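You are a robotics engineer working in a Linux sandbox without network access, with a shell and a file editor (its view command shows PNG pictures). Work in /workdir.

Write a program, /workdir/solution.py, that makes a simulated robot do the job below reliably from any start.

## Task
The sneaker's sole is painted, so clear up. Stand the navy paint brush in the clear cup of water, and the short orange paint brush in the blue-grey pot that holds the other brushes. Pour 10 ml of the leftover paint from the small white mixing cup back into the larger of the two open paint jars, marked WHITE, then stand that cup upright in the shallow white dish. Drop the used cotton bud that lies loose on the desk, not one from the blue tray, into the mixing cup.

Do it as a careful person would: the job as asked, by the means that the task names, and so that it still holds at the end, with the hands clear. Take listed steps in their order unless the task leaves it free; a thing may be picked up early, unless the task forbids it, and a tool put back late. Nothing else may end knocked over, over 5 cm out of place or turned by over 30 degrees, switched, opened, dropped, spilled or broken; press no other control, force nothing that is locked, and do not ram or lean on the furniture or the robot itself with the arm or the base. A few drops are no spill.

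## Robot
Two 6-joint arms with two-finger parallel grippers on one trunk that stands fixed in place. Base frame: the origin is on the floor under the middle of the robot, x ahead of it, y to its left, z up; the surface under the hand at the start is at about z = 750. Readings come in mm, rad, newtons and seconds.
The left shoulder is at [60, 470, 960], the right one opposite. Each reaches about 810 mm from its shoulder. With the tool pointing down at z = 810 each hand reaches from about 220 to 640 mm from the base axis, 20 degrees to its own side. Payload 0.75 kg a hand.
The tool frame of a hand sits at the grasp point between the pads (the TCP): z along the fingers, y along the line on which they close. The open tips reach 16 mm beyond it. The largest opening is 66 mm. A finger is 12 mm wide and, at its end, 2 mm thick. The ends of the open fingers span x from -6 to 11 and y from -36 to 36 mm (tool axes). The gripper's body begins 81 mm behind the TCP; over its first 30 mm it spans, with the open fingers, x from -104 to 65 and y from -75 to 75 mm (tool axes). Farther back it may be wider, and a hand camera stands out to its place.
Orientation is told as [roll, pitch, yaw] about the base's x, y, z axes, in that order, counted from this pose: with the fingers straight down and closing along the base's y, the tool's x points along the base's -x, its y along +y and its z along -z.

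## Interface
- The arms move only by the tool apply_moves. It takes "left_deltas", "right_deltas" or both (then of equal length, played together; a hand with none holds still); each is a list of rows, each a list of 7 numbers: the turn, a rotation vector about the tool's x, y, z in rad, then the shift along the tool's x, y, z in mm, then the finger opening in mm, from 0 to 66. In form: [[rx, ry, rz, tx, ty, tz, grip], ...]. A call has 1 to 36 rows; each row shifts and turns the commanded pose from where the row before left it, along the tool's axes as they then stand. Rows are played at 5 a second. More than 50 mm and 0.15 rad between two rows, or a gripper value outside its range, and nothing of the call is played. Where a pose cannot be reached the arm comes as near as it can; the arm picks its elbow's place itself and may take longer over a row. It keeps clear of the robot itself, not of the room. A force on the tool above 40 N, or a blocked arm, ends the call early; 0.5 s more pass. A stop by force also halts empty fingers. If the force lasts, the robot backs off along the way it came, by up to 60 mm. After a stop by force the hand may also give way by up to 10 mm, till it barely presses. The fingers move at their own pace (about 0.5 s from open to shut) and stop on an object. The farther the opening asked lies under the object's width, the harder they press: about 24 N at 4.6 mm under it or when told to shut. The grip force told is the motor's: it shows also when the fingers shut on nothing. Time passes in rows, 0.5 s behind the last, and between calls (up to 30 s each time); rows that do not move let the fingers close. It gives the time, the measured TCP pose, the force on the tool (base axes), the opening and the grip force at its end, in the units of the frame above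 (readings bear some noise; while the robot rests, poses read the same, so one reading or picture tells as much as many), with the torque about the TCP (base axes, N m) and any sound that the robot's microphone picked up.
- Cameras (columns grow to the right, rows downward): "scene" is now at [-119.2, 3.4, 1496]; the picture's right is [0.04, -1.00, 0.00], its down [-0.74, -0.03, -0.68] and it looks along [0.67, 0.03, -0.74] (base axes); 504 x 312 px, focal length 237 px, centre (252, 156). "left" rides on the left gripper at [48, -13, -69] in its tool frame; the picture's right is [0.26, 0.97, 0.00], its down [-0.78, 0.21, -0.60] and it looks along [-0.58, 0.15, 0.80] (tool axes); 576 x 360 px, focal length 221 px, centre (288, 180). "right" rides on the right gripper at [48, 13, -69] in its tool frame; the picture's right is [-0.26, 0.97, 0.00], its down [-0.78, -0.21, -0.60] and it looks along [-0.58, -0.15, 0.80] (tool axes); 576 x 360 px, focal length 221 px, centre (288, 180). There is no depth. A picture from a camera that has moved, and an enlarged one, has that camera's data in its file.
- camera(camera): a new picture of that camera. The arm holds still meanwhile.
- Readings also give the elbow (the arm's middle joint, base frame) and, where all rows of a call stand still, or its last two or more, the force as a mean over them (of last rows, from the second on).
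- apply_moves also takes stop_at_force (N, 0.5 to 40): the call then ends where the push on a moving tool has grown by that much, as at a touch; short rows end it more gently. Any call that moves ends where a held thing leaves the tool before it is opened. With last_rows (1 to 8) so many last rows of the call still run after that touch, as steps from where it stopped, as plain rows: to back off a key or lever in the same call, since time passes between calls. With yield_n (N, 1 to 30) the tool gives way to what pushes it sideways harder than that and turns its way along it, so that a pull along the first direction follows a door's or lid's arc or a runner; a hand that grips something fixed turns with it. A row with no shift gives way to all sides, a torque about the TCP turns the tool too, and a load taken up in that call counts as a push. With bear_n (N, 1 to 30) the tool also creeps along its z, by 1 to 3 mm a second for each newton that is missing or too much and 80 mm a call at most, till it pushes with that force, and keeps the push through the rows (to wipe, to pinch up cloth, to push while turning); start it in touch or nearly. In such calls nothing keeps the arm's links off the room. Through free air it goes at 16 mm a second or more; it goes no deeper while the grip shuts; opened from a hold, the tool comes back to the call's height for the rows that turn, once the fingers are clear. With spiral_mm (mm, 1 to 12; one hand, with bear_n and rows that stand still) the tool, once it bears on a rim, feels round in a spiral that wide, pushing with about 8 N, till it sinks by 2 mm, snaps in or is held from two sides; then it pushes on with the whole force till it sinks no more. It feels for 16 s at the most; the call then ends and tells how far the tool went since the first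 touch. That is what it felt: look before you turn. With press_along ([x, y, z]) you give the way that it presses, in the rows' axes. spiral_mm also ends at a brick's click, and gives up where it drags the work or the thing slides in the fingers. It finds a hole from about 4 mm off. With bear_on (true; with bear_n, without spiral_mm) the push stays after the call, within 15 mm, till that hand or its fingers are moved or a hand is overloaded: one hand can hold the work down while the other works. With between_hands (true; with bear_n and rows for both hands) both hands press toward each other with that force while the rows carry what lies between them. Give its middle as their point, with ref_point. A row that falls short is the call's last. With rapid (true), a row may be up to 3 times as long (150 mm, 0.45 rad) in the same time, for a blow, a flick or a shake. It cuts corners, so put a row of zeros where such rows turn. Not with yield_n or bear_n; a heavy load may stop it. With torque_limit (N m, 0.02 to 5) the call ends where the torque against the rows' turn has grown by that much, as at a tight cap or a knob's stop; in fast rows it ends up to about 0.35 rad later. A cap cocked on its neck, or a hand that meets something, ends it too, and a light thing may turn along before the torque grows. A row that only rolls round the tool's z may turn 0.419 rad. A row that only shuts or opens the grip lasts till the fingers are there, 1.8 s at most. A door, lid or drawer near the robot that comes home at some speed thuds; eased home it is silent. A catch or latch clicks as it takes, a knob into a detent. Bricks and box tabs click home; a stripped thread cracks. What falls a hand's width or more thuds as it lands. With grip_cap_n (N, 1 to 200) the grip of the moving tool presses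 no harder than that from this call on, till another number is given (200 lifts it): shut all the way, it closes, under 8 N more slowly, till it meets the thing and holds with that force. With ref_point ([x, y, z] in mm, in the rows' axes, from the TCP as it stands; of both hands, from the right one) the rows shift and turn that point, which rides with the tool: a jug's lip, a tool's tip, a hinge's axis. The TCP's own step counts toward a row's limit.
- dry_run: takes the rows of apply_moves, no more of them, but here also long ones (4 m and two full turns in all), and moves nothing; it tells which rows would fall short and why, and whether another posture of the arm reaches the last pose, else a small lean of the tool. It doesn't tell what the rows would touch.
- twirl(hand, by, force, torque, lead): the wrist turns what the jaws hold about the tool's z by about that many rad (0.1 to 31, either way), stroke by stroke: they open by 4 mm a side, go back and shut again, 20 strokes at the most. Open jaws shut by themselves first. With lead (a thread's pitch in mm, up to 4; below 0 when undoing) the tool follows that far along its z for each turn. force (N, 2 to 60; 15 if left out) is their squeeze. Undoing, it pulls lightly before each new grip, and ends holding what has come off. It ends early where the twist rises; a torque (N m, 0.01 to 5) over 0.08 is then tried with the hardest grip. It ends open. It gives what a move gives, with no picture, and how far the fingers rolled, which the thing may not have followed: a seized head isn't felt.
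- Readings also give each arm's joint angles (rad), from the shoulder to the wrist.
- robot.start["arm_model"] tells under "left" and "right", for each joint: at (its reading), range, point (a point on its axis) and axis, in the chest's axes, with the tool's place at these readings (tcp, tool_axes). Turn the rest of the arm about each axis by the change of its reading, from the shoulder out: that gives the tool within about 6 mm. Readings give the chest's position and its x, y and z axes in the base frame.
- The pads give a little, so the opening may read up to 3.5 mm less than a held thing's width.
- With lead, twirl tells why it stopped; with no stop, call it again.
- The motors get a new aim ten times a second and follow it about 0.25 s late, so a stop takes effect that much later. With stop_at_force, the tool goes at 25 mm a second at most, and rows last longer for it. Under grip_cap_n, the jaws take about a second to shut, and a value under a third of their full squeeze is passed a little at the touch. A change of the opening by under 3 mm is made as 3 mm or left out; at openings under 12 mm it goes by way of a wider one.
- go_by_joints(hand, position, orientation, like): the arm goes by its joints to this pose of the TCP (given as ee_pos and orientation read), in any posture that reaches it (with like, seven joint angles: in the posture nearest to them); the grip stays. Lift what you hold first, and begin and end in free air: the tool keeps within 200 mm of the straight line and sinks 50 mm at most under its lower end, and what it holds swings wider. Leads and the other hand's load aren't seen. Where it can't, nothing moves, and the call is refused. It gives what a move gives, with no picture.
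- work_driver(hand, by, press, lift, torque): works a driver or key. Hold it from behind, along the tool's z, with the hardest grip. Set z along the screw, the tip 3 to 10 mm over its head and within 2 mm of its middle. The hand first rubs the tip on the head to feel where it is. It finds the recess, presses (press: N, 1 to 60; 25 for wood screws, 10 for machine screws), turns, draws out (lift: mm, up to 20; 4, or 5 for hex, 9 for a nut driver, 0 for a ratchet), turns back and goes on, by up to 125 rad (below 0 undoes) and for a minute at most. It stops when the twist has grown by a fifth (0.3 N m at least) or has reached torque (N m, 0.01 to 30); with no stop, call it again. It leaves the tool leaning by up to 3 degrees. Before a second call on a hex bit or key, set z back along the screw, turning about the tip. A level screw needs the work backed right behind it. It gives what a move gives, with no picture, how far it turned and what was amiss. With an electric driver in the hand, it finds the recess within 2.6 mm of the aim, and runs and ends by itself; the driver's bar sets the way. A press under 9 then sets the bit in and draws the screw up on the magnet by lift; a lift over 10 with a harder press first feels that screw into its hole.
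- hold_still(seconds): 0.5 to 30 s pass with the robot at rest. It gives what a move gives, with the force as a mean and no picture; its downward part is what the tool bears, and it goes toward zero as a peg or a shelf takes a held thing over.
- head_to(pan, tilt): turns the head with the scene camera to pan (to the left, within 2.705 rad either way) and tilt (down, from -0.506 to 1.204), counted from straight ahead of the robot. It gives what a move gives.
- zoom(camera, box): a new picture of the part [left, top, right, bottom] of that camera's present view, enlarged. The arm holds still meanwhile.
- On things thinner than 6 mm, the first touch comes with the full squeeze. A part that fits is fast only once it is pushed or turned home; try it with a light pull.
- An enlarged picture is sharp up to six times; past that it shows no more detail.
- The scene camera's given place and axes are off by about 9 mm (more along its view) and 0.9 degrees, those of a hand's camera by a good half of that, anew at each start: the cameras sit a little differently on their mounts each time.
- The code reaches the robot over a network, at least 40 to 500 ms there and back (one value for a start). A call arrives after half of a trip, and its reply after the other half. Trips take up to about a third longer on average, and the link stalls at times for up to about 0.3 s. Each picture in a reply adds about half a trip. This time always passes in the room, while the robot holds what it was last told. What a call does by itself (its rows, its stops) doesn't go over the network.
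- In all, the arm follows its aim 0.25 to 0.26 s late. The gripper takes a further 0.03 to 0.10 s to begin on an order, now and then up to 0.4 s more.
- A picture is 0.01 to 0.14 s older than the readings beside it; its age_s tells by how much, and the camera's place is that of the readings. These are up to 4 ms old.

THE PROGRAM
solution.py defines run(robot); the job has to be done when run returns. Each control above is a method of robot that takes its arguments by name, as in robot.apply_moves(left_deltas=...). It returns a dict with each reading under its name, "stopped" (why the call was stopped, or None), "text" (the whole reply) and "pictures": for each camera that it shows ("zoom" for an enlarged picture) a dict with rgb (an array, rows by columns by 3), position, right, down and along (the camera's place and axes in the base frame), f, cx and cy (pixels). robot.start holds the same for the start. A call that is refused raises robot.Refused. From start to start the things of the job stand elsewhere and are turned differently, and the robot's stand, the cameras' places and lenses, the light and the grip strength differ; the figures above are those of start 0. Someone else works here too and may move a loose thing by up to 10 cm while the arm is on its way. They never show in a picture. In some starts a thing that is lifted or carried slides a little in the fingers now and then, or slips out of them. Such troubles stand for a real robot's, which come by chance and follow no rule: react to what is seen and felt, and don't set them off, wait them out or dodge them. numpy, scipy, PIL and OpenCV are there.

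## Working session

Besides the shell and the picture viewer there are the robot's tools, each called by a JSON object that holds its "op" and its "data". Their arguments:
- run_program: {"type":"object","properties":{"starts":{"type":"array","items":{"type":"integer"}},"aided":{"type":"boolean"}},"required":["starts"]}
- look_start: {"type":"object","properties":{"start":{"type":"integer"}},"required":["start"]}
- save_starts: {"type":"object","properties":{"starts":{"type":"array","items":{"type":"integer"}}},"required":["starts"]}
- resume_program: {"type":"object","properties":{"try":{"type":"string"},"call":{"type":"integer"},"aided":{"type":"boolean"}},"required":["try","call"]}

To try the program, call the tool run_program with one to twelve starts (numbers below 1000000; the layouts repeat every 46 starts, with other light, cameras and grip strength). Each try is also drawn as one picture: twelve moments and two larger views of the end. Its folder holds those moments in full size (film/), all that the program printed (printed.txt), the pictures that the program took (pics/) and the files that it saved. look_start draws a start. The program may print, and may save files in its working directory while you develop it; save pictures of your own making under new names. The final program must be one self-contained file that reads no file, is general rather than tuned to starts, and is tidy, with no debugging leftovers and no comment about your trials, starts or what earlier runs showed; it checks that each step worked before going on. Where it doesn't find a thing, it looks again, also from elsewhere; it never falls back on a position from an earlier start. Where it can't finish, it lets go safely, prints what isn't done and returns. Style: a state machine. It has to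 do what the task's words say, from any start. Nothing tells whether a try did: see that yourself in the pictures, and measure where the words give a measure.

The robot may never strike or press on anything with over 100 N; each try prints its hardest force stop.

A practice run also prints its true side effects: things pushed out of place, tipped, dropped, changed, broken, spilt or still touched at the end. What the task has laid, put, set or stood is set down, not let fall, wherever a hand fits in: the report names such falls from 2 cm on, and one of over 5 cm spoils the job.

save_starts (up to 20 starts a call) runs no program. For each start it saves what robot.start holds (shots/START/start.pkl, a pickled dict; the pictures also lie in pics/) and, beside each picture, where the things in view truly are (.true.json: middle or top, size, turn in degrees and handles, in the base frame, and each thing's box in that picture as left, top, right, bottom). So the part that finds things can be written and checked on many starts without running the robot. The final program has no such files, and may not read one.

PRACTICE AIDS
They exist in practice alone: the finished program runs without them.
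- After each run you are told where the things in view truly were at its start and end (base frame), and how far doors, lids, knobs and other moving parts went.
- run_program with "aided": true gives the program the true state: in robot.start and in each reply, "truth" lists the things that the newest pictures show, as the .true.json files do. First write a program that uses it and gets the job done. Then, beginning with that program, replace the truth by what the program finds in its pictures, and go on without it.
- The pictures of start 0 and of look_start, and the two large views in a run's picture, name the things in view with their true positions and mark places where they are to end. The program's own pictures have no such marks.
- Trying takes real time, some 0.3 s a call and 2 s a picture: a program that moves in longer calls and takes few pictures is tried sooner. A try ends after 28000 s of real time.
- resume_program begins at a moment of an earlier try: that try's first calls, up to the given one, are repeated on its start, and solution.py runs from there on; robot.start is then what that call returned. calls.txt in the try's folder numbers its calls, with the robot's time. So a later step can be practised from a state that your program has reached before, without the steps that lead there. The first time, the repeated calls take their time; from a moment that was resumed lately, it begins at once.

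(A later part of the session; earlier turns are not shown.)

```bash
cd /workdir && ls && ls src dev tmp | head -100 && wc -l src/*.py dev/*.py && cat src/a_geom.py src/b_arm.py
```

```text
dev
mk
pics
py
runs
shots
solution.py
src
start0
tmp
dev:
base0.py
e1.py
e2.py
e3.py
gt.py
kin0.py
off.py
p1.py
rec.py
s1.py
vz.py

src:
a_geom.py
b_arm.py
c_vision.py
d_survey.py
e_rig.py

tmp:
004_start0.res
004_start0_left.jit
004_start0_left.png
004_start0_right.jit
004_start0_right.png
004_start17.res
004_start17_left.jit
004_start17_left.png
004_start17_right.jit
004_start17_right.png
a.png
b.png
b1.py
b2.py
c.png
c1.py
d1.py
dq_004_start0_left.png
dq_004_start0_right.png
dq_004_start17_left.png
dq_004_start17_right.png
head0.pkl
head1.pkl
head2.pkl
head3.pkl
head4.pkl
head5.pkl
l1.py
lay.py
mont.py
o.txt
o17.txt
t.py
t2.py
t3.py
t4.py
t5.py
t6.py
v1.py
v2.py
v3.py
v4.py
v5.py
v6.py
v7.py
  139 src/a_geom.py
   96 src/b_arm.py
  321 src/c_vision.py
  207 src/d_survey.py
  275 src/e_rig.py
   46 dev/base0.py
   35 dev/e1.py
   33 dev/e2.py
   37 dev/e3.py
   53 dev/gt.py
   20 dev/kin0.py
   41 dev/off.py
   59 dev/p1.py
   14 dev/rec.py
   48 dev/s1.py
   36 dev/vz.py
 1460 total
"""Clears up the painting desk: brushes away, 10 ml of paint back, cup into the dish, bud into the cup.

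The arms' readings are some degrees off, so every picture also refines a model of the arms and
cameras (Survey), and every move is planned in that model.  Lengths are in mm, angles in rad.
"""
import copy
import itertools
from dataclasses import dataclass

import cv2
import numpy as np
from scipy.ndimage import gaussian_filter1d, map_coordinates
from scipy.optimize import brentq, minimize
from scipy.spatial.transform import Rotation

DEG = np.pi / 180
DESK = 750.0
UP = np.array([0.0, 0.0, 1.0])
SIDE = {"left": 1.0, "right": -1.0}


class Trouble(Exception):
    """A step did not work out."""


# ---------------------------------------------------------------------------- geometry

def unit(v):
    return v / np.linalg.norm(v, axis=-1, keepdims=True)


def heading(angle):
    """Level unit vector(s) at this angle from the base's x."""
    return np.stack([np.cos(angle), np.sin(angle), np.zeros_like(angle, float)], -1)


def rot(vector):
    return Rotation.from_rotvec(vector).as_matrix()


def rotvec(matrix):
    return Rotation.from_matrix(matrix).as_rotvec()


def rot_y(angle):
    c, s = np.cos(angle), np.sin(angle)
    return np.array([[c, 0, s], [0, 1, 0], [-s, 0, c]])


def rot_z(angle):
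    c, s = np.cos(angle), np.sin(angle)
    return np.array([[c, -s, 0], [s, c, 0], [0, 0, 1]])


def frame(axes=np.eye(3), origin=(0, 0, 0)):
    pose = np.eye(4)
    pose[:3, :3], pose[:3, 3] = axes, origin
    return pose


def place(pose, points):
    return np.asarray(points, float) @ pose[:3, :3].T + pose[:3, 3]


def shifted(pose, shift):
    return frame(pose[:3, :3], pose[:3, 3] + shift)


def turned(pose, turn, pivot):
    axes = rot(turn)
    return frame(axes, pivot - axes @ pivot) @ pose


def gap(a, b):
    """Distance and angle between two poses."""
    return np.linalg.norm(a[:3, 3] - b[:3, 3]), np.linalg.norm(rotvec(a[:3, :3].T @ b[:3, :3]))


def between(a, b, shares):
    turn = rotvec(b[:3, :3] @ a[:3, :3].T)
    return [frame(rot(s * turn) @ a[:3, :3], a[:3, 3] + s * (b[:3, 3] - a[:3, 3])) for s in shares]


def tool_axes(yaw, tilt=0.0):
    """Fingers down, the camera on the side opposite to `yaw`; `tilt` lowers the camera's side."""
    return rot_z(yaw) @ rot_y(np.pi - tilt)


# ---------------------------------------------------------------------------- kinematics

UPPER_ARM = np.array([59.6, 0.0, 300.0])
FOREARM, WRIST_TO_TCP = 300.0, 199.8
JOINT_LOW = np.array([-2.0, -1.6, 0.5, -2.0, 0.3, -2.85])
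JOINT_HIGH = np.array([2.0, 1.1, 2.85, 2.0, 2.05, 2.85])


def shoulder(hand):
    return np.array([60.0, 470.0 * SIDE[hand], 960.0])


def chain(hand, q):
    """The tool's pose, each joint's axis and a point on that axis."""
    sign = -SIDE[hand]
    base = rot_z(sign * q[0])
    upper = base @ rot_y(q[1])
    fore = upper @ rot_y(q[2])
    rolled = fore @ rot_z(sign * q[3])
    bent = rolled @ rot_y(q[4])
    elbow = shoulder(hand) + upper @ UPPER_ARM
    wrist = elbow + FOREARM * fore[:, 2]
    axes = np.array([sign * UP, base[:, 1], base[:, 1], sign * fore[:, 2], rolled[:, 1], sign * bent[:, 2]])
    points = np.array([shoulder(hand), shoulder(hand), elbow, wrist, wrist, wrist])
    return frame(bent @ rot_z(sign * q[5]), wrist + WRIST_TO_TCP * bent[:, 2]), axes, points


def forward(hand, q):
    return chain(hand, q)[0]


def inverse(hand, pose):
    """Joint angles for a pose, elbow up; for one that is too far, the arm stretched toward it."""
    sign = -SIDE[hand]
    wrist = pose[:3, 3] - WRIST_TO_TCP * pose[:3, 2] - shoulder(hand)
    span, upper = np.linalg.norm(wrist), np.linalg.norm(UPPER_ARM)
    swing = np.arctan2(wrist[1], wrist[0])
    slope = np.arccos(wrist[2] / span)
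    at_shoulder = np.arccos(np.clip((upper ** 2 + span ** 2 - FOREARM ** 2) / (2 * upper * span), -1, 1))
    at_wrist = np.arccos(np.clip((FOREARM ** 2 + span ** 2 - upper ** 2) / (2 * FOREARM * span), -1, 1))
    lift = slope - at_shoulder - np.arctan2(UPPER_ARM[0], UPPER_ARM[2])
    rest = (rot_z(swing) @ rot_y(slope + at_wrist)).T @ pose[:3, :3]
    return np.array([sign * swing, lift, slope + at_wrist - lift, sign * np.arctan2(rest[1, 2], rest[0, 2]),
                     np.arccos(np.clip(rest[2, 2], -1, 1)), sign * np.arctan2(rest[2, 1], -rest[2, 0])])


def joint_room(q):
    """How far the joints are from the ends of the range in use; below zero outside it."""
    return np.minimum(q - JOINT_LOW, JOINT_HIGH - q).min()


# ---------------------------------------------------------------------------- motion

OPEN = 66.0
FRICTION_LAG = DEG * np.array([[-0.25, -0.65, -0.45, -0.2, -0.2, -0.2],   # reading minus command, rising
                               [0.25, 1.5, 0.5, 0.2, 0.2, 0.2]])          # the same, falling


class Arm:
    """Drives one arm to wanted joint readings, leading each joint by what its friction takes."""

    def __init__(self, robot, hand):
        self.robot, self.hand = robot, hand
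        self.grip = OPEN
        self.lag = FRICTION_LAG.copy()
        self.falling = np.zeros(6, int)
        self.take(robot.start)
        self.aim = self.pose

    def take(self, reply):
        hand = self.hand
        axes = Rotation.from_euler("xyz", reply[hand + "_orientation"]).as_matrix() @ rot_y(np.pi)
        self.pose = frame(axes, reply[hand + "_ee_pos"])
        self.q = inverse(hand, self.pose)
        self.force = np.array(reply[hand + "_contact_force"])
        self.width = reply[hand + "_grip_width"]
        self.clock = reply["clock"]

    def rest(self, seconds=0.5):
        self.take(self.robot.hold_still(seconds=seconds))

    def go_afresh(self, pose):
        """Goes to a pose that is given outright, after which the commanded pose is known exactly."""
        angles = Rotation.from_matrix(pose[:3, :3] @ rot_y(np.pi)).as_euler("xyz")
        self.take(self.robot.go_by_joints(hand=self.hand, position=pose[:3, 3].tolist(), orientation=angles.tolist(),
                                          like=np.insert(inverse(self.hand, pose), 2, 0).tolist()))
        self.aim = pose

    def play(self, aims, **options):
        """Sends the commanded poses as rows."""
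        rows, before = [], self.aim
        for aim in aims:
            distance, angle = gap(before, aim)
            count = int(max(distance / 48, angle / 0.145)) + 1
            for pose in between(before, aim, np.arange(1, count + 1) / count):
                step = np.linalg.inv(before) @ pose
                rows.append([*map(float, rotvec(step[:3, :3])), *map(float, step[:3, 3]), float(self.grip)])
                before = pose
        self.aim = before
        for first in range(0, len(rows), 36):
            reply = self.robot.apply_moves(**{self.hand + "_deltas": rows[first:first + 36]}, **options)
            self.take(reply)
            if reply["stopped"]:
                self.aim = self.pose
                raise Trouble(f"the {self.hand} arm was stopped: {reply['stopped']}")

    def follow(self, path, learn=True):
        """Moves through the joint readings in `path`, a row for each."""
        command, expected = inverse(self.hand, self.aim), self.q.copy()
        driven, aims = np.zeros(6, bool), []
        for q in path:
            moves = np.abs(q - expected) > 0.1 * DEG
            self.falling[moves] = (q < expected)[moves]
            expected[moves] = q[moves]
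            command[moves] = (q - self.lag[self.falling, range(6)])[moves]
            driven |= moves
            aims.append(forward(self.hand, command))
        self.play(aims)
        if learn:
            usual = FRICTION_LAG[self.falling, range(6)]
            seen = np.clip(self.q - command, usual - 1.5 * DEG, usual + 1.5 * DEG)
            self.lag[self.falling[driven], np.flatnonzero(driven)] = seen[driven]

    def settle(self, q, within):
        for _ in range(4):
            distance, angle = gap(self.pose, forward(self.hand, q))
            if distance < within and angle < within * 0.4 * DEG:
                return
            self.follow([q])

    def set_grip(self, opening, **options):
        self.grip = opening
        self.play([self.aim] * 3, **options)


def paced(hand, path, step):
    """Resamples a joint path into rows of at most `step` mm that start and end gently."""
    path = np.array(path)
    poses = [forward(hand, q) for q in path]
    lengths = [max(d, 300 * a, 1e-6) for d, a in itertools.starmap(gap, itertools.pairwise(poses))]
    reach = np.r_[0, np.cumsum(lengths)]
    count = int(reach[-1] / step) + (3 if reach[-1] > step / 2 else 1)
    speed = np.minimum(1, np.minimum(np.arange(1, count + 1), np.arange(count, 0, -1)) / 2.5)
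    stops = np.cumsum(speed) / speed.sum() * reach[-1]
    return np.stack([np.interp(stops, reach, joint) for joint in path.T], 1)
```

```bash
cd /workdir && cat src/c_vision.py
```

```text
# ---------------------------------------------------------------------------- the things

@dataclass(frozen=True)
class Round:
    """A thing that is known by a level circle: a bright rim `band` wide, or a dark disc if that is 0."""
    name: str
    radius: float
    level: float
    band: float
    colour: str
    girth: float
    height: float

    def outline(self):
        """Points on the circle, the direction across it and the width of the band there."""
        across = heading(np.arange(32) * np.pi / 16)
        return self.radius * across + self.level * UP, across, np.full(32, self.band)


@dataclass(frozen=True)
class Stick:
    """A long thing lying along its own x, known by its shaft from `tail` to `neck`."""
    name: str
    length: float
    tail: float
    neck: float
    thick: float
    colour: str

    def widths(self, along):
        if self.colour == "white":
            return np.where(np.abs(along) > 25, self.thick, 2.6)
        share = (along - self.tail) / (self.neck - self.tail)
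        return np.interp(share, [0, 0.4, 0.75, 1], [3.6, 6.0, self.thick, 6.0])

    def outline(self):
        """Points along the shaft, and four at each end, where the band's width is 0."""
        along = np.linspace(self.tail + 5, self.neck - 5, 24)
        points = np.outer(np.r_[along, [self.tail] * 4, [self.neck] * 4], [1, 0, 0]) + UP * (self.thick / 2 - 0.5)
        across = np.array([[0.0, 1, 0]] * 24 + [[-1, 0, 0]] * 4 + [[1, 0, 0]] * 4)
        return points, across, np.r_[self.widths(along), np.zeros(8)]


CUP = Round("mixing cup", 26.3, 45.3, 1.4, "white", 27, 45)
JAR = Round("white paint jar", 18.75, 42.3, 1.8, "white", 21, 42)
DISH = Round("white dish", 34.8, 29, 2.2, "white", 36, 29)
GLASS = Round("cup of water", 30.2, 59, 0, "water", 34, 85)
POT = Round("brush pot", 33.5, 100, 0, "slate", 38, 100)
CAPS = [Round(colour + " jar", 21.0, 44.2, 0, colour, 22, 45) for colour in ("yellow", "red", "green")]
NAVY = Stick("navy brush", 200, -100, 57.5, 7, "navy")
ORANGE = Stick("orange brush", 150, -75, 32.5, 7, "orange")
BUD = Stick("cotton bud", 72, -35.5, 35.5, 5, "white")

HAS_COLOUR = {  # tests on the logarithm of red, green and blue against the desk's
    "white": lambda r, g, b: g > -0.6 and abs(r - g) < 0.07 and abs(b - g) < 0.14,
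    "water": lambda r, g, b: -1.0 < g < -0.15 and 0.04 < g - r < 0.4 and abs(b - g) < 0.12,
    "slate": lambda r, g, b: g < -0.9 and -0.1 < b - r < 0.7,
    "yellow": lambda r, g, b: g > -0.6 and g - b > 0.6,
    "red": lambda r, g, b: r - g > 0.6 and abs(g - b) < 0.4,
    "green": lambda r, g, b: g - r > 0.35 and g > b,
}
CHANNEL = {  # weights of those logarithms under which a shaft or rim stands out, or a disc is dark
    "white": (0.33, 0.34, 0.33), "water": (0.6, 0.4, 0), "slate": (0.2, 0.4, 0.4), "yellow": (0, 0, 1),
    "red": (0, 0.5, 0.5), "green": (1, 0, 0), "navy": (-0.5, -0.5, 0), "orange": (0.5, 0, -1),
}
CONTRAST = {"white": 0.035, "water": 0.05}  # what counts as a clear edge; for the others 0.15


# ---------------------------------------------------------------------------- pictures

class View:
    """A picture with its camera's pose (right, down, along) and a mask of what is not hidden."""

    def __init__(self, picture):
        self.rgb = np.asarray(picture["rgb"])
        self.f, self.centre = picture["f"], np.array([picture["cx"], picture["cy"]], float)
        self.pose = frame(np.column_stack([picture[k] for k in ("right", "down", "along")]), picture["position"])
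        self.log = np.log(self.rgb.astype(np.float32) + 10)
        self.clear = np.ones(self.rgb.shape[:2], np.uint8)

    def posed(self, pose):
        """The same picture with the camera's pose given in another frame."""
        other = copy.copy(self)
        other.pose = pose
        return other

    def project(self, points):
        """Pixel and depth of points in the base frame."""
        local = (np.asarray(points, float) - self.pose[:3, 3]) @ self.pose[:3, :3]
        depth = np.maximum(local[..., 2], 1.0)
        return self.centre + self.f * local[..., :2] / depth[..., None], depth

    def rays(self, pixels):
        flat = (np.asarray(pixels, float) - self.centre) / self.f
        return np.concatenate([flat, np.ones_like(flat[..., :1])], -1) @ self.pose[:3, :3].T

    def hide(self, points, margin):
        """Masks the convex body with these corners."""
        pixels, depth = self.project(points)
        hull = cv2.convexHull(np.clip(pixels[depth > 1], -2e4, 2e4).astype(np.int32))
        if hull is not None:
            cv2.fillConvexPoly(self.clear, hull, 0)
            cv2.polylines(self.clear, [hull], True, 0, int(2 * margin * self.f / depth.max()) + 1)

    def sees(self, points):
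        pixels, depth = self.project(points)
        return (sample(self.clear, pixels, order=0, mode="constant") > 0) & (depth > 1)

    def channel(self, colour):
        return self.log @ np.float32(CHANNEL[colour])

    def flatten(self, image, grid):
        """The picture as it lies on a grid's plane, and where it is known."""
        to_camera = np.linalg.inv(self.pose) @ grid.to_base
        lens = np.array([[self.f, 0, self.centre[0] - 0.5], [0, self.f, self.centre[1] - 0.5], [0, 0, 1]])
        warp, flags = lens @ to_camera[:3], cv2.INTER_LINEAR | cv2.WARP_INVERSE_MAP
        flat = cv2.warpPerspective(image, warp, grid.size, flags=flags, borderMode=cv2.BORDER_REPLICATE)
        known = cv2.warpPerspective(self.clear, warp, grid.size, flags=cv2.WARP_INVERSE_MAP) > 0
        columns, rows = np.arange(grid.size[0]), np.arange(grid.size[1])[:, None]
        return flat, known & (warp[2, 0] * columns + warp[2, 1] * rows + warp[2, 2] > 1)

    def desk_colour(self, area):
        flat, known = self.flatten(self.log, Grid(area.middle, DESK, area.half, 4))
        colours = flat[known] if known.sum() > 20 else self.log.reshape(-1, 3)
        order = np.argsort(colours.min(1))
        return np.median(colours[order[len(order) // 2:len(order) * 5 // 6]], 0)


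class Grid:
    """Pixels `step` mm apart on a level plane; the columns run along `yaw`."""

    def __init__(self, middle, z, half, step, yaw=0.0):
        self.size = tuple(2 * int(h / step) + 1 for h in half)
        axes = rot_z(yaw)[:, :2] * step
        corner = np.r_[middle[:2], z] - axes @ (np.array(self.size) // 2)
        self.to_base = np.vstack([np.column_stack([axes, corner]), [0, 0, 1]])

    def point(self, row, column):
        return (np.stack([column, row, np.ones_like(row)], -1) @ self.to_base.T)[..., :3]


@dataclass
class Area:
    middle: np.ndarray
    half: tuple

    def holds(self, points):
        return (np.abs(points[..., :2] - self.middle[:2]) <= self.half).all(-1)


WORK_AREA = Area(np.array([430.0, -20.0]), (235, 540))


def sample(image, pixels, order=1, mode="nearest"):
    return map_coordinates(image, [pixels[..., 1] - 0.5, pixels[..., 0] - 0.5], order=order, mode=mode)


def edge_field(image, contrast):
    """Edges as complex numbers: twice the gradient's angle, and a length that levels off at 1."""
    smooth = cv2.GaussianBlur(image, (0, 0), 0.7)
    slope = (cv2.Sobel(smooth, cv2.CV_32F, 1, 0) + 1j * cv2.Sobel(smooth, cv2.CV_32F, 0, 1)) / 8
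    return slope ** 2 / (np.abs(slope) ** 2 + (contrast / 2) ** 2)


def peaks(score, count, spacing):
    """Row and column of the best local maxima."""
    rows, columns = np.nonzero(score >= np.maximum(cv2.dilate(score, np.ones((spacing, spacing))), 1e-3))
    best = np.argsort(-score[rows, columns])[:count]
    return list(zip(rows[best], columns[best]))


def lying_at(state):
    """The frame of a thing that is at x, y and turned by yaw."""
    return frame(rot_z(state[2]), [state[0], state[1], DESK])


@dataclass
class Trace:
    """Where a picture shows a thing's outline: for each point found, a line through the picture."""
    points: np.ndarray    # in the thing's own frame
    normals: np.ndarray   # across the outline in the picture
    offsets: np.ndarray   # of that line from the picture's centre, in focal lengths
    sigmas: np.ndarray
    shown: float          # share of the outline that is in view
    quality: float        # how clearly that share shows, 0 to 1
    shift: float          # mm between the outline and where it was expected


def trace(view, thing, pose, reach):
    """Follows a thing's outline in the picture, up to `reach` mm from where `pose` puts it."""
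    own, across, widths = thing.outline()
    shown = view.sees(place(pose, own))
    if isinstance(thing, Round) and thing in CAPS:   # only against the desk is a cap's edge clear
        shown &= (across @ pose[:3, :3].T) @ unit(pose[:3, 3] + thing.level * UP - view.pose[:3, 3]) > -0.05
    if shown.sum() < 8:
        return Trace(own[:0], np.zeros((0, 2)), np.zeros(0), np.zeros(0), shown.mean(), 0.0, 0.0)
    own, across, widths = own[shown], across[shown], widths[shown]
    points = place(pose, own)
    pixels, depth = view.project(points)
    scale = view.f / depth
    tangents = unit(view.project(place(pose, own + 0.2 * np.cross(UP, across)))[0] - pixels)
    outward = view.project(place(pose, own + across))[0] - pixels
    normals = tangents[:, ::-1] * [1, -1]
    normals *= np.sign((normals * outward).sum(1))[:, None]
    is_stick = isinstance(thing, Stick)
    half = np.maximum(0.9, widths / 2 * (scale if is_stick else (normals * outward).sum(1)))
    pitch = max(0.5, np.median(scale) / 6)
    steps = np.arange(-int(reach * np.median(scale) / pitch) - 4, 1) * pitch
    steps = np.r_[steps, -steps[-2::-1]]
    spread = np.where(widths > 0, 1.0, 0.3 if is_stick else 1.0) * np.maximum(scale, 1)
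    image = view.channel(thing.colour)

    def slopes(beside):
        spots = pixels[:, None] + (steps + beside[:, None])[..., None] * normals[:, None]
        profile = np.mean([sample(image, spots + (k * spread[:, None] * tangents)[:, None])
                           for k in (-1.4, -0.7, 0, 0.7, 1.4)], 0)
        return 3 * gaussian_filter1d(profile, 1.5, order=1, mode="nearest")

    rising, falling = slopes(-half * (widths > 0)), -slopes(half * (widths > 0))
    response = np.where((widths > 0)[:, None], (rising + falling) / 2, falling if is_stick else rising)
    response /= CONTRAST.get(thing.colour, 0.15)
    clarity = np.tanh(cv2.dilate(response, np.ones((1, 3))).clip(0))
    shifts = np.stack(np.meshgrid(steps[4:-4], steps[4:-4]), -1).reshape(-1, 2)
    shifts = shifts[np.linalg.norm(shifts, axis=1) <= steps[-5] + 1e-6]
    bins = np.rint((shifts @ normals.T - steps[0]) / pitch).astype(int)
    rows = np.arange(len(own))
    fits = (clarity + 0.3 * np.tanh(response / 2))[rows, bins].mean(1) - 1e-3 * np.linalg.norm(shifts, axis=1)
    best = fits.argmax()
    window = bins[best][:, None] + np.arange(-3, 4)
    top = window[rows, response[rows[:, None], window].argmax(1)]
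    before, peak, after = (response[rows, top + k] for k in (-1, 0, 1))
    good = (peak > 0.4) & (peak >= before) & (peak >= after)
    moved = steps[top] + pitch * (before - after) / np.minimum(2 * (before - 2 * peak + after), -1e-9)
    offsets = (((pixels - view.centre) * normals).sum(1) + moved) / view.f
    sigmas = np.hypot(0.5 / view.f, 0.4 / depth) * np.where(is_stick & (widths == 0), 2.5, 1)
    return Trace(own[good], normals[good], offsets[good], sigmas[good], shown.mean(),
                 clarity[rows, bins[best]].mean(), np.linalg.norm(shifts[best]) / np.median(scale))


def find_round(view, thing, area):
    """Places in the area where the picture shows this round thing, as (score, state), best first."""
    grid = Grid(area.middle, DESK + thing.level, np.add(area.half, thing.radius), 1.0)
    flat, known = view.flatten(view.log, grid)
    field = edge_field(flat @ np.float32(CHANNEL[thing.colour]), CONTRAST.get(thing.colour, 0.15)) * known
    span = np.arange(-int(thing.radius) - 3, int(thing.radius) + 4)
    spots = span + 1j * span[:, None]
    ring = np.exp(-0.5 * (np.abs(spots) - thing.radius) ** 2)
    ring = ring / ring.sum() * np.exp(2j * np.angle(spots))
    score = sum(cv2.filter2D(np.float32(part(field)), -1, np.float32(part(ring)), borderType=cv2.BORDER_CONSTANT)
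                for part in (np.real, np.imag))
    desk, inside = view.desk_colour(area), spots[np.abs(spots) < 0.8 * thing.radius]
    found = []
    for row, column in peaks(score, 25, 9):
        middle = grid.point(row, column)
        if area.holds(middle):
            rows = np.clip(row + inside.imag.astype(int), 0, flat.shape[0] - 1)
            columns = np.clip(column + inside.real.astype(int), 0, flat.shape[1] - 1)
            disc = flat[rows, columns][known[rows, columns]]
            if len(disc) > len(inside) / 2 and HAS_COLOUR[thing.colour](*(np.median(disc, 0) - desk)):
                found.append((score[row, column], np.r_[middle[:2], 0.0]))
    return found


def find_stick(view, thing, area):
    """Places in the area where the picture shows this stick, as (score, state), best first."""
    white = thing.colour == "white"
    step = 1.0 if white else 1.5
    image = view.channel(thing.colour)
    if thing.colour == "navy":   # closes the gloss along the handle
        image = cv2.morphologyEx(image, cv2.MORPH_CLOSE, np.ones((3, 3)))
    tint = view.log - view.desk_colour(area)
    plain = np.float32((np.ptp(tint, axis=2) < 0.25) & (tint.min(2) > -0.65))
    if white:   # it lies on the bare desk
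        view = view.posed(view.pose)
        view.clear = view.clear & (cv2.blur(plain, (9, 9)) > 0.85)
    shaft, side = int((thing.neck - thing.tail) / step), 3 if white else 4
    found = []
    for yaw in np.arange(0, 180, 3 if white else 2) * DEG:
        half = np.abs(rot_z(yaw)[:2, :2]) @ area.half + thing.length / 2
        grid = Grid(area.middle, DESK + thing.thick / 2, half, step, yaw)
        flat, known = view.flatten(image, grid)
        flat = cv2.GaussianBlur(flat, (0, 0), 2.5, sigmaY=0.6)
        above, below = (flat - np.roll(flat, k, 0) for k in (side, -side))
        ridge = np.minimum((above + below) / 2, 3 * np.minimum(above, below) + 0.02 * white)
        ridge = np.clip(ridge / (0.07 if white else 0.5), -0.3, 1) * known
        beyond = cv2.dilate(cv2.blur(ridge, (17, 1)), np.ones((3, 1))).clip(0)
        score = cv2.blur(ridge, (shaft, 1)) - 0.3 * white * sum(np.roll(beyond, k * (shaft // 2 + 13), 1)
                                                                for k in (1, -1))
        for row, column in peaks(score, 4, 15):
            if area.holds(grid.point(row, column)):
                found.append((score[row, column], np.r_[grid.point(row, column)[:2], yaw]))
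    found.sort(key=lambda candidate: -candidate[0])
    apart = []
    for score, state in found:
        if all(np.linalg.norm(state[:2] - other[:2]) > 30 for _, other in apart):
            apart.append((score, state))
    return apart[:5] if white else [(score, brush_state(view, image, thing, state)) for score, state in apart[:2]]


def brush_state(view, image, thing, line):
    """Finds from its taper where along this line a brush's handle lies, and which way round."""
    flat, known = view.flatten(image, Grid(line, DESK + thing.thick / 2, (170, 8), 0.5, line[2]))
    ground = np.minimum(flat[0], flat[-1])
    depth = np.median((flat - ground).max(0)[260:420])
    widths = 0.5 * np.clip(2 * (flat - ground) / max(depth, 0.1) - 0.5, 0, 1).sum(0)
    usable = known.all(0) & (np.maximum(flat[0], flat[-1]) < np.median(ground) + depth / 2)
    along, best = np.linspace(-170, 170, len(widths)), (np.inf, 0, 0)
    for way, shift in itertools.product((1, -1), np.arange(-80.0, 81)):
        own = way * (along - shift)
        expected = np.where((own > thing.tail) & (own < thing.neck), thing.widths(own), 0)
        errors = np.abs(widths - expected)
        errors = np.where((own > thing.neck) & (own < thing.length / 2), np.abs(widths - 2) / 2, errors)
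        best = min(best, (errors[usable].sum(), way, shift))
    _, way, shift = best
    return np.r_[line[:2] + shift * heading(line[2])[:2], line[2] + (way < 0) * np.pi]


def find(view, thing, area):
    return (find_round if isinstance(thing, Round) else find_stick)(view, thing, area)
```

```bash
cd /workdir && cat src/d_survey.py
```

```text
# ---------------------------------------------------------------------------- self-calibration

def camera_mount(hand):
    """Where a hand's camera should sit in the tool frame."""
    side = SIDE[hand]
    right, along = unit(np.array([0.2563 * side, 0.9666, 0])), unit(np.array([-0.5769, 0.1529 * side, 0.8024]))
    return frame(np.column_stack([right, np.cross(along, right), along]), [47.8, -12.6 * side, -69.0])


def finger_corners(opening, side):
    """Corners of a convex body round the end of one finger, in the tool frame."""
    inner = opening / 2
    return np.array([[x * half, side * (inner + y * thick), z]
                     for z, half, thick in ((16, 7, 2), (-20, 18, 22), (-55, 24, 45)) for x in (-1, 1) for y in (0, 1)])


@dataclass
class Shot:
    """What the pictures from one posture of an arm, or from the head, showed."""
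    hand: str
    told: np.ndarray     # the arm's joint readings, or the head camera's given pose
    slots: np.ndarray    # the unknowns that the camera's pose depends on
    traces: list         # of (slots of a thing's state, Trace)


class Survey:
    """Least-squares estimate of the joints' and cameras' errors and of where the things are."""

    def __init__(self):
        self.x, self.guess, self.sigma = np.zeros(0), np.zeros(0), np.zeros(0)
        self.shots, self.marks, self.tips = [], {}, {}
        self.head = self.unknowns([0.6 * DEG] * 3 + [6, 6, 8])
        self.joints = {hand: self.unknowns([3 * DEG] * 6) for hand in SIDE}
        self.mounts = {hand: self.unknowns([0.35 * DEG] * 3 + [3.5] * 3) for hand in SIDE}
        self.latest = {hand: self.unknowns([1e-6] * 6) for hand in SIDE}

    def unknowns(self, sigmas, guess=0.0):
        values = guess + np.zeros(len(sigmas))
        self.x, self.guess, self.sigma = np.r_[self.x, values], np.r_[self.guess, values], np.r_[self.sigma, sigmas]
        return np.arange(len(self.x) - len(sigmas), len(self.x))

    def mark(self, thing, state):
        """Enters a thing at a new place; what was seen of it at its old place stays valid."""
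        self.marks[thing] = self.unknowns([30, 30, 0.3 if isinstance(thing, Stick) else 1e-6], state)

    def state(self, thing):
        return self.x[self.marks[thing]]

    def spot(self, thing, height=0.0):
        return np.r_[self.state(thing)[:2], DESK + height]

    def offsets(self, hand):
        """True joint angles less their readings, as near the posture of the last picture."""
        return self.x[self.joints[hand]] + self.x[self.latest[hand]]

    def mount(self, hand):
        error = self.x[self.mounts[hand]]
        return camera_mount(hand) @ frame(rot(error[:3]), error[3:])

    def new_shot(self, hand, told):
        if hand in SIDE:
            self.latest[hand] = self.unknowns(POSTURE_SIGMA)
            slots = np.r_[self.joints[hand], self.latest[hand], self.mounts[hand]]
        else:
            slots = self.head
        self.shots.append(Shot(hand, told, slots, []))
        return self.shots[-1]

    def camera(self, shot):
        """A shot's camera pose, and the twist (turn, shift) that each of its unknowns causes."""
        values = self.x[shot.slots]
        if shot.hand in SIDE:
            tool, axes, points = chain(shot.hand, shot.told + values[:6] + values[6:12])
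            pose, twists = tool @ self.mount(shot.hand), [np.hstack([axes, np.cross(points, axes)])] * 2
        else:
            pose, twists = shot.told @ frame(rot(values[:3]), values[3:]), []
        return pose, np.vstack([*twists, own_twists(pose)])

    def equations(self):
        """Yields slots, Jacobian, residuals and their covariance for each observation."""
        for shot in self.shots:
            pose, twists = self.camera(shot)
            for slots, seen in shot.traces:
                lying = lying_at(self.x[slots])
                points = place(lying, seen.points)
                errors, pull, depth = line_errors(pose, points, seen.normals, seen.offsets)
                jacobian = np.column_stack([-np.hstack([np.cross(points, pull), pull]) @ twists.T, pull[:, :2],
                                            np.cross(points - lying[:3, 3], pull)[:, 2]])
                shared = np.column_stack([np.ones(len(errors)), seen.normals]) * np.hypot(0.25 / depth, 0.5e-3)[:, None]
                yield (np.r_[shot.slots, slots], jacobian, errors,
                       np.diag(seen.sigmas ** 2 + errors ** 2 / 4) + shared @ shared.T)
        for hand, seen in self.tips.items():
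            pose = self.mount(hand)
            errors, pull, _ = line_errors(pose, seen.points, seen.normals, seen.offsets)
            jacobian = -np.hstack([np.cross(seen.points, pull), pull]) @ own_twists(pose).T
            yield self.mounts[hand], jacobian, errors, np.diag(seen.sigmas ** 2)

    def solve(self, rounds=3):
        for _ in range(rounds):
            matrix, slope = np.diag(self.sigma ** -2), (self.x - self.guess) / self.sigma ** 2
            for slots, jacobian, errors, covariance in self.equations():
                weighted = np.linalg.solve(covariance, jacobian).T
                matrix[np.ix_(slots, slots)] += weighted @ jacobian
                slope[slots] += weighted @ errors
            scale = self.sigma
            self.x = self.x - scale * np.linalg.solve(matrix * np.outer(scale, scale), slope * scale)

    def take_tips(self, hand, views):
        """Measures the open fingertips, the only part that stays dark in all of these pictures."""
        brightest = np.max([view.rgb.mean(2) for view in views], 0).astype(np.float32)
        view = views[0].posed(camera_mount(hand))
        corners, offsets = np.array([[TIP[0], -TIP[1], TIP[2]], TIP]), []
        for corner in corners:
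            expected, ahead = view.project([corner, corner + UP])[0]
            pixels = expected + np.stack(np.meshgrid(*[np.arange(-36, 36, 0.25)] * 2), -1).reshape(-1, 2)
            values = sample(brightest, pixels)
            dark, bright = np.percentile(values, [3, 70])
            inside = pixels[values < 0.55 * dark + 0.45 * bright]
            offsets.extend((inside[np.argmax(inside @ (ahead - expected))] - view.centre) / view.f)
        self.tips[hand] = Trace(np.repeat(corners, 2, 0), np.tile(np.eye(2), (2, 1)), np.array(offsets),
                                np.full(4, 1.0 / view.f), 1.0, 1.0, 0.0)

    def align(self, shot, view, span):
        """Turns the posture of a shot about the TCP, by up to `span`, till the things' edges fit."""
        outlines = [(lying_at(self.state(thing)), *thing.outline()[:2]) for thing in self.marks if thing is not BUD]
        points = np.vstack([place(pose, own) for pose, own, _ in outlines])
        ahead = np.vstack([place(pose, own + 0.2 * np.cross(UP, across)) for pose, own, across in outlines])
        pixels, depth = view.project(points)
        near = (np.abs(pixels - view.centre) < view.centre + span * view.f * 2).all(1) & (depth > 30) & (depth < 650)
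        if near.sum() < 20:
            return
        points, tangents = points[near], (view.project(ahead[near])[0] - pixels[near]) @ [1, 1j]
        wanted = -np.conj(tangents / np.abs(tangents)) ** 2
        field = edge_field(view.log.min(2), 0.06) * view.clear
        tool = view.pose @ np.linalg.inv(self.mount(shot.hand))

        def fit(changes, image):
            """Scores rows of turn and shift, both scaled to about a pixel."""
            axes = rot(changes[:, :3] / 300 @ tool[:3, :3].T)
            moved = (points - tool[:3, 3] - changes[:, None, 3:]) @ axes + tool[:3, 3]
            votes = sample(image, view.project(moved)[0], mode="constant") * wanted
            return votes.real.sum(1) - 3 * (changes[:, :3] ** 2).sum(1) / (300 * span) ** 2 \
                - (changes[:, 3:] ** 2).sum(1) * (0.5 / (100 * span)) ** 2

        coarse, fine = (cv2.GaussianBlur(field.real, (0, 0), blur) + 1j * cv2.GaussianBlur(field.imag, (0, 0), blur)
                        for blur in (2.0, 1.0))
        reach = np.arange(-int(300 * span / 4), int(300 * span / 4) + 1) * 4.0
        trials = np.array([[*turn, 0, 0, 0] for turn in itertools.product(reach, reach, reach[len(reach) // 2 % 2::2])])
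        scores = np.concatenate([fit(part, coarse) for part in np.array_split(trials, len(trials) // 500 + 1)])
        starts, results = [], []
        for trial in trials[np.argsort(-scores)[:200]]:
            if len(starts) < 6 and all(np.abs(trial - other).max() > 9 for other in starts):
                starts.append(trial)
        for change in starts:
            for image, stride in ((coarse, 3.0), (coarse, 1.5), (fine, 0.7)):
                for _ in range(15):
                    around = change + stride * CLIMB_STEPS
                    values = fit(around, image)
                    change = around[values.argmax()]
                    if values.argmax() == 0:
                        break
            results.append((values.max(), change))
        change = max(results, key=lambda result: result[0])[1]
        better = shifted(turned(tool, tool[:3, :3] @ change[:3] / 300, tool[:3, 3]), change[3:])
        self.x[shot.slots[6:12]] = inverse(shot.hand, better) - shot.told - self.x[shot.slots[:6]]

    def absorb(self, shot, views, reach=4.0):
        """Traces all known things in a shot's pictures and refits; tells how well each one showed."""
        for reach in (reach, 2.5):
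            pose, best = self.camera(shot)[0], {}
            shot.traces = []
            for view in views:
                view.pose = pose
                for thing, slots in self.marks.items():
                    if view.project(self.spot(thing))[1] < 3.0 * view.f:
                        seen = trace(view, thing, lying_at(self.x[slots]), reach)
                        if thing not in best or seen.quality * seen.shown > best[thing].quality * best[thing].shown:
                            best[thing] = seen
            shot.traces = [(self.marks[thing], seen) for thing, seen in best.items()
                           if seen.quality > CLEAR and seen.shown > 0.35]
            self.solve()
        for view in views:
            view.pose = self.camera(shot)[0]
        return best


POSTURE_SIGMA = DEG * np.array([0.2, 0.3, 0.3, 0.3, 0.3, 0.3])
TIP = np.array([8.3, 33.3, 16.0])
CLEAR = 0.7
CLIMB_STEPS = np.array([np.zeros(6)] + [sign * row for sign in (1, -1) for row in [
    *np.eye(6), *(np.eye(6)[i] + way * np.eye(6)[j] for i in range(3) for j in range(3, 6) for way in (1, -1))]])


def own_twists(pose):
    """Twists of turns about, then shifts along, a pose's own axes."""
    axes = pose[:3, :3].T
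    return np.block([[axes, np.cross(pose[:3, 3], axes)], [np.zeros((3, 3)), axes]])


def line_errors(camera, points, normals, offsets):
    """How far points project from their lines in the picture, the gradient of that, and their depth."""
    local = (points - camera[:3, 3]) @ camera[:3, :3]
    across = (normals * local[:, :2]).sum(1) / local[:, 2]
    pull = np.column_stack([normals, -across]) / local[:, 2:]
    return across - offsets, pull @ camera[:3, :3].T, local[:, 2]
```

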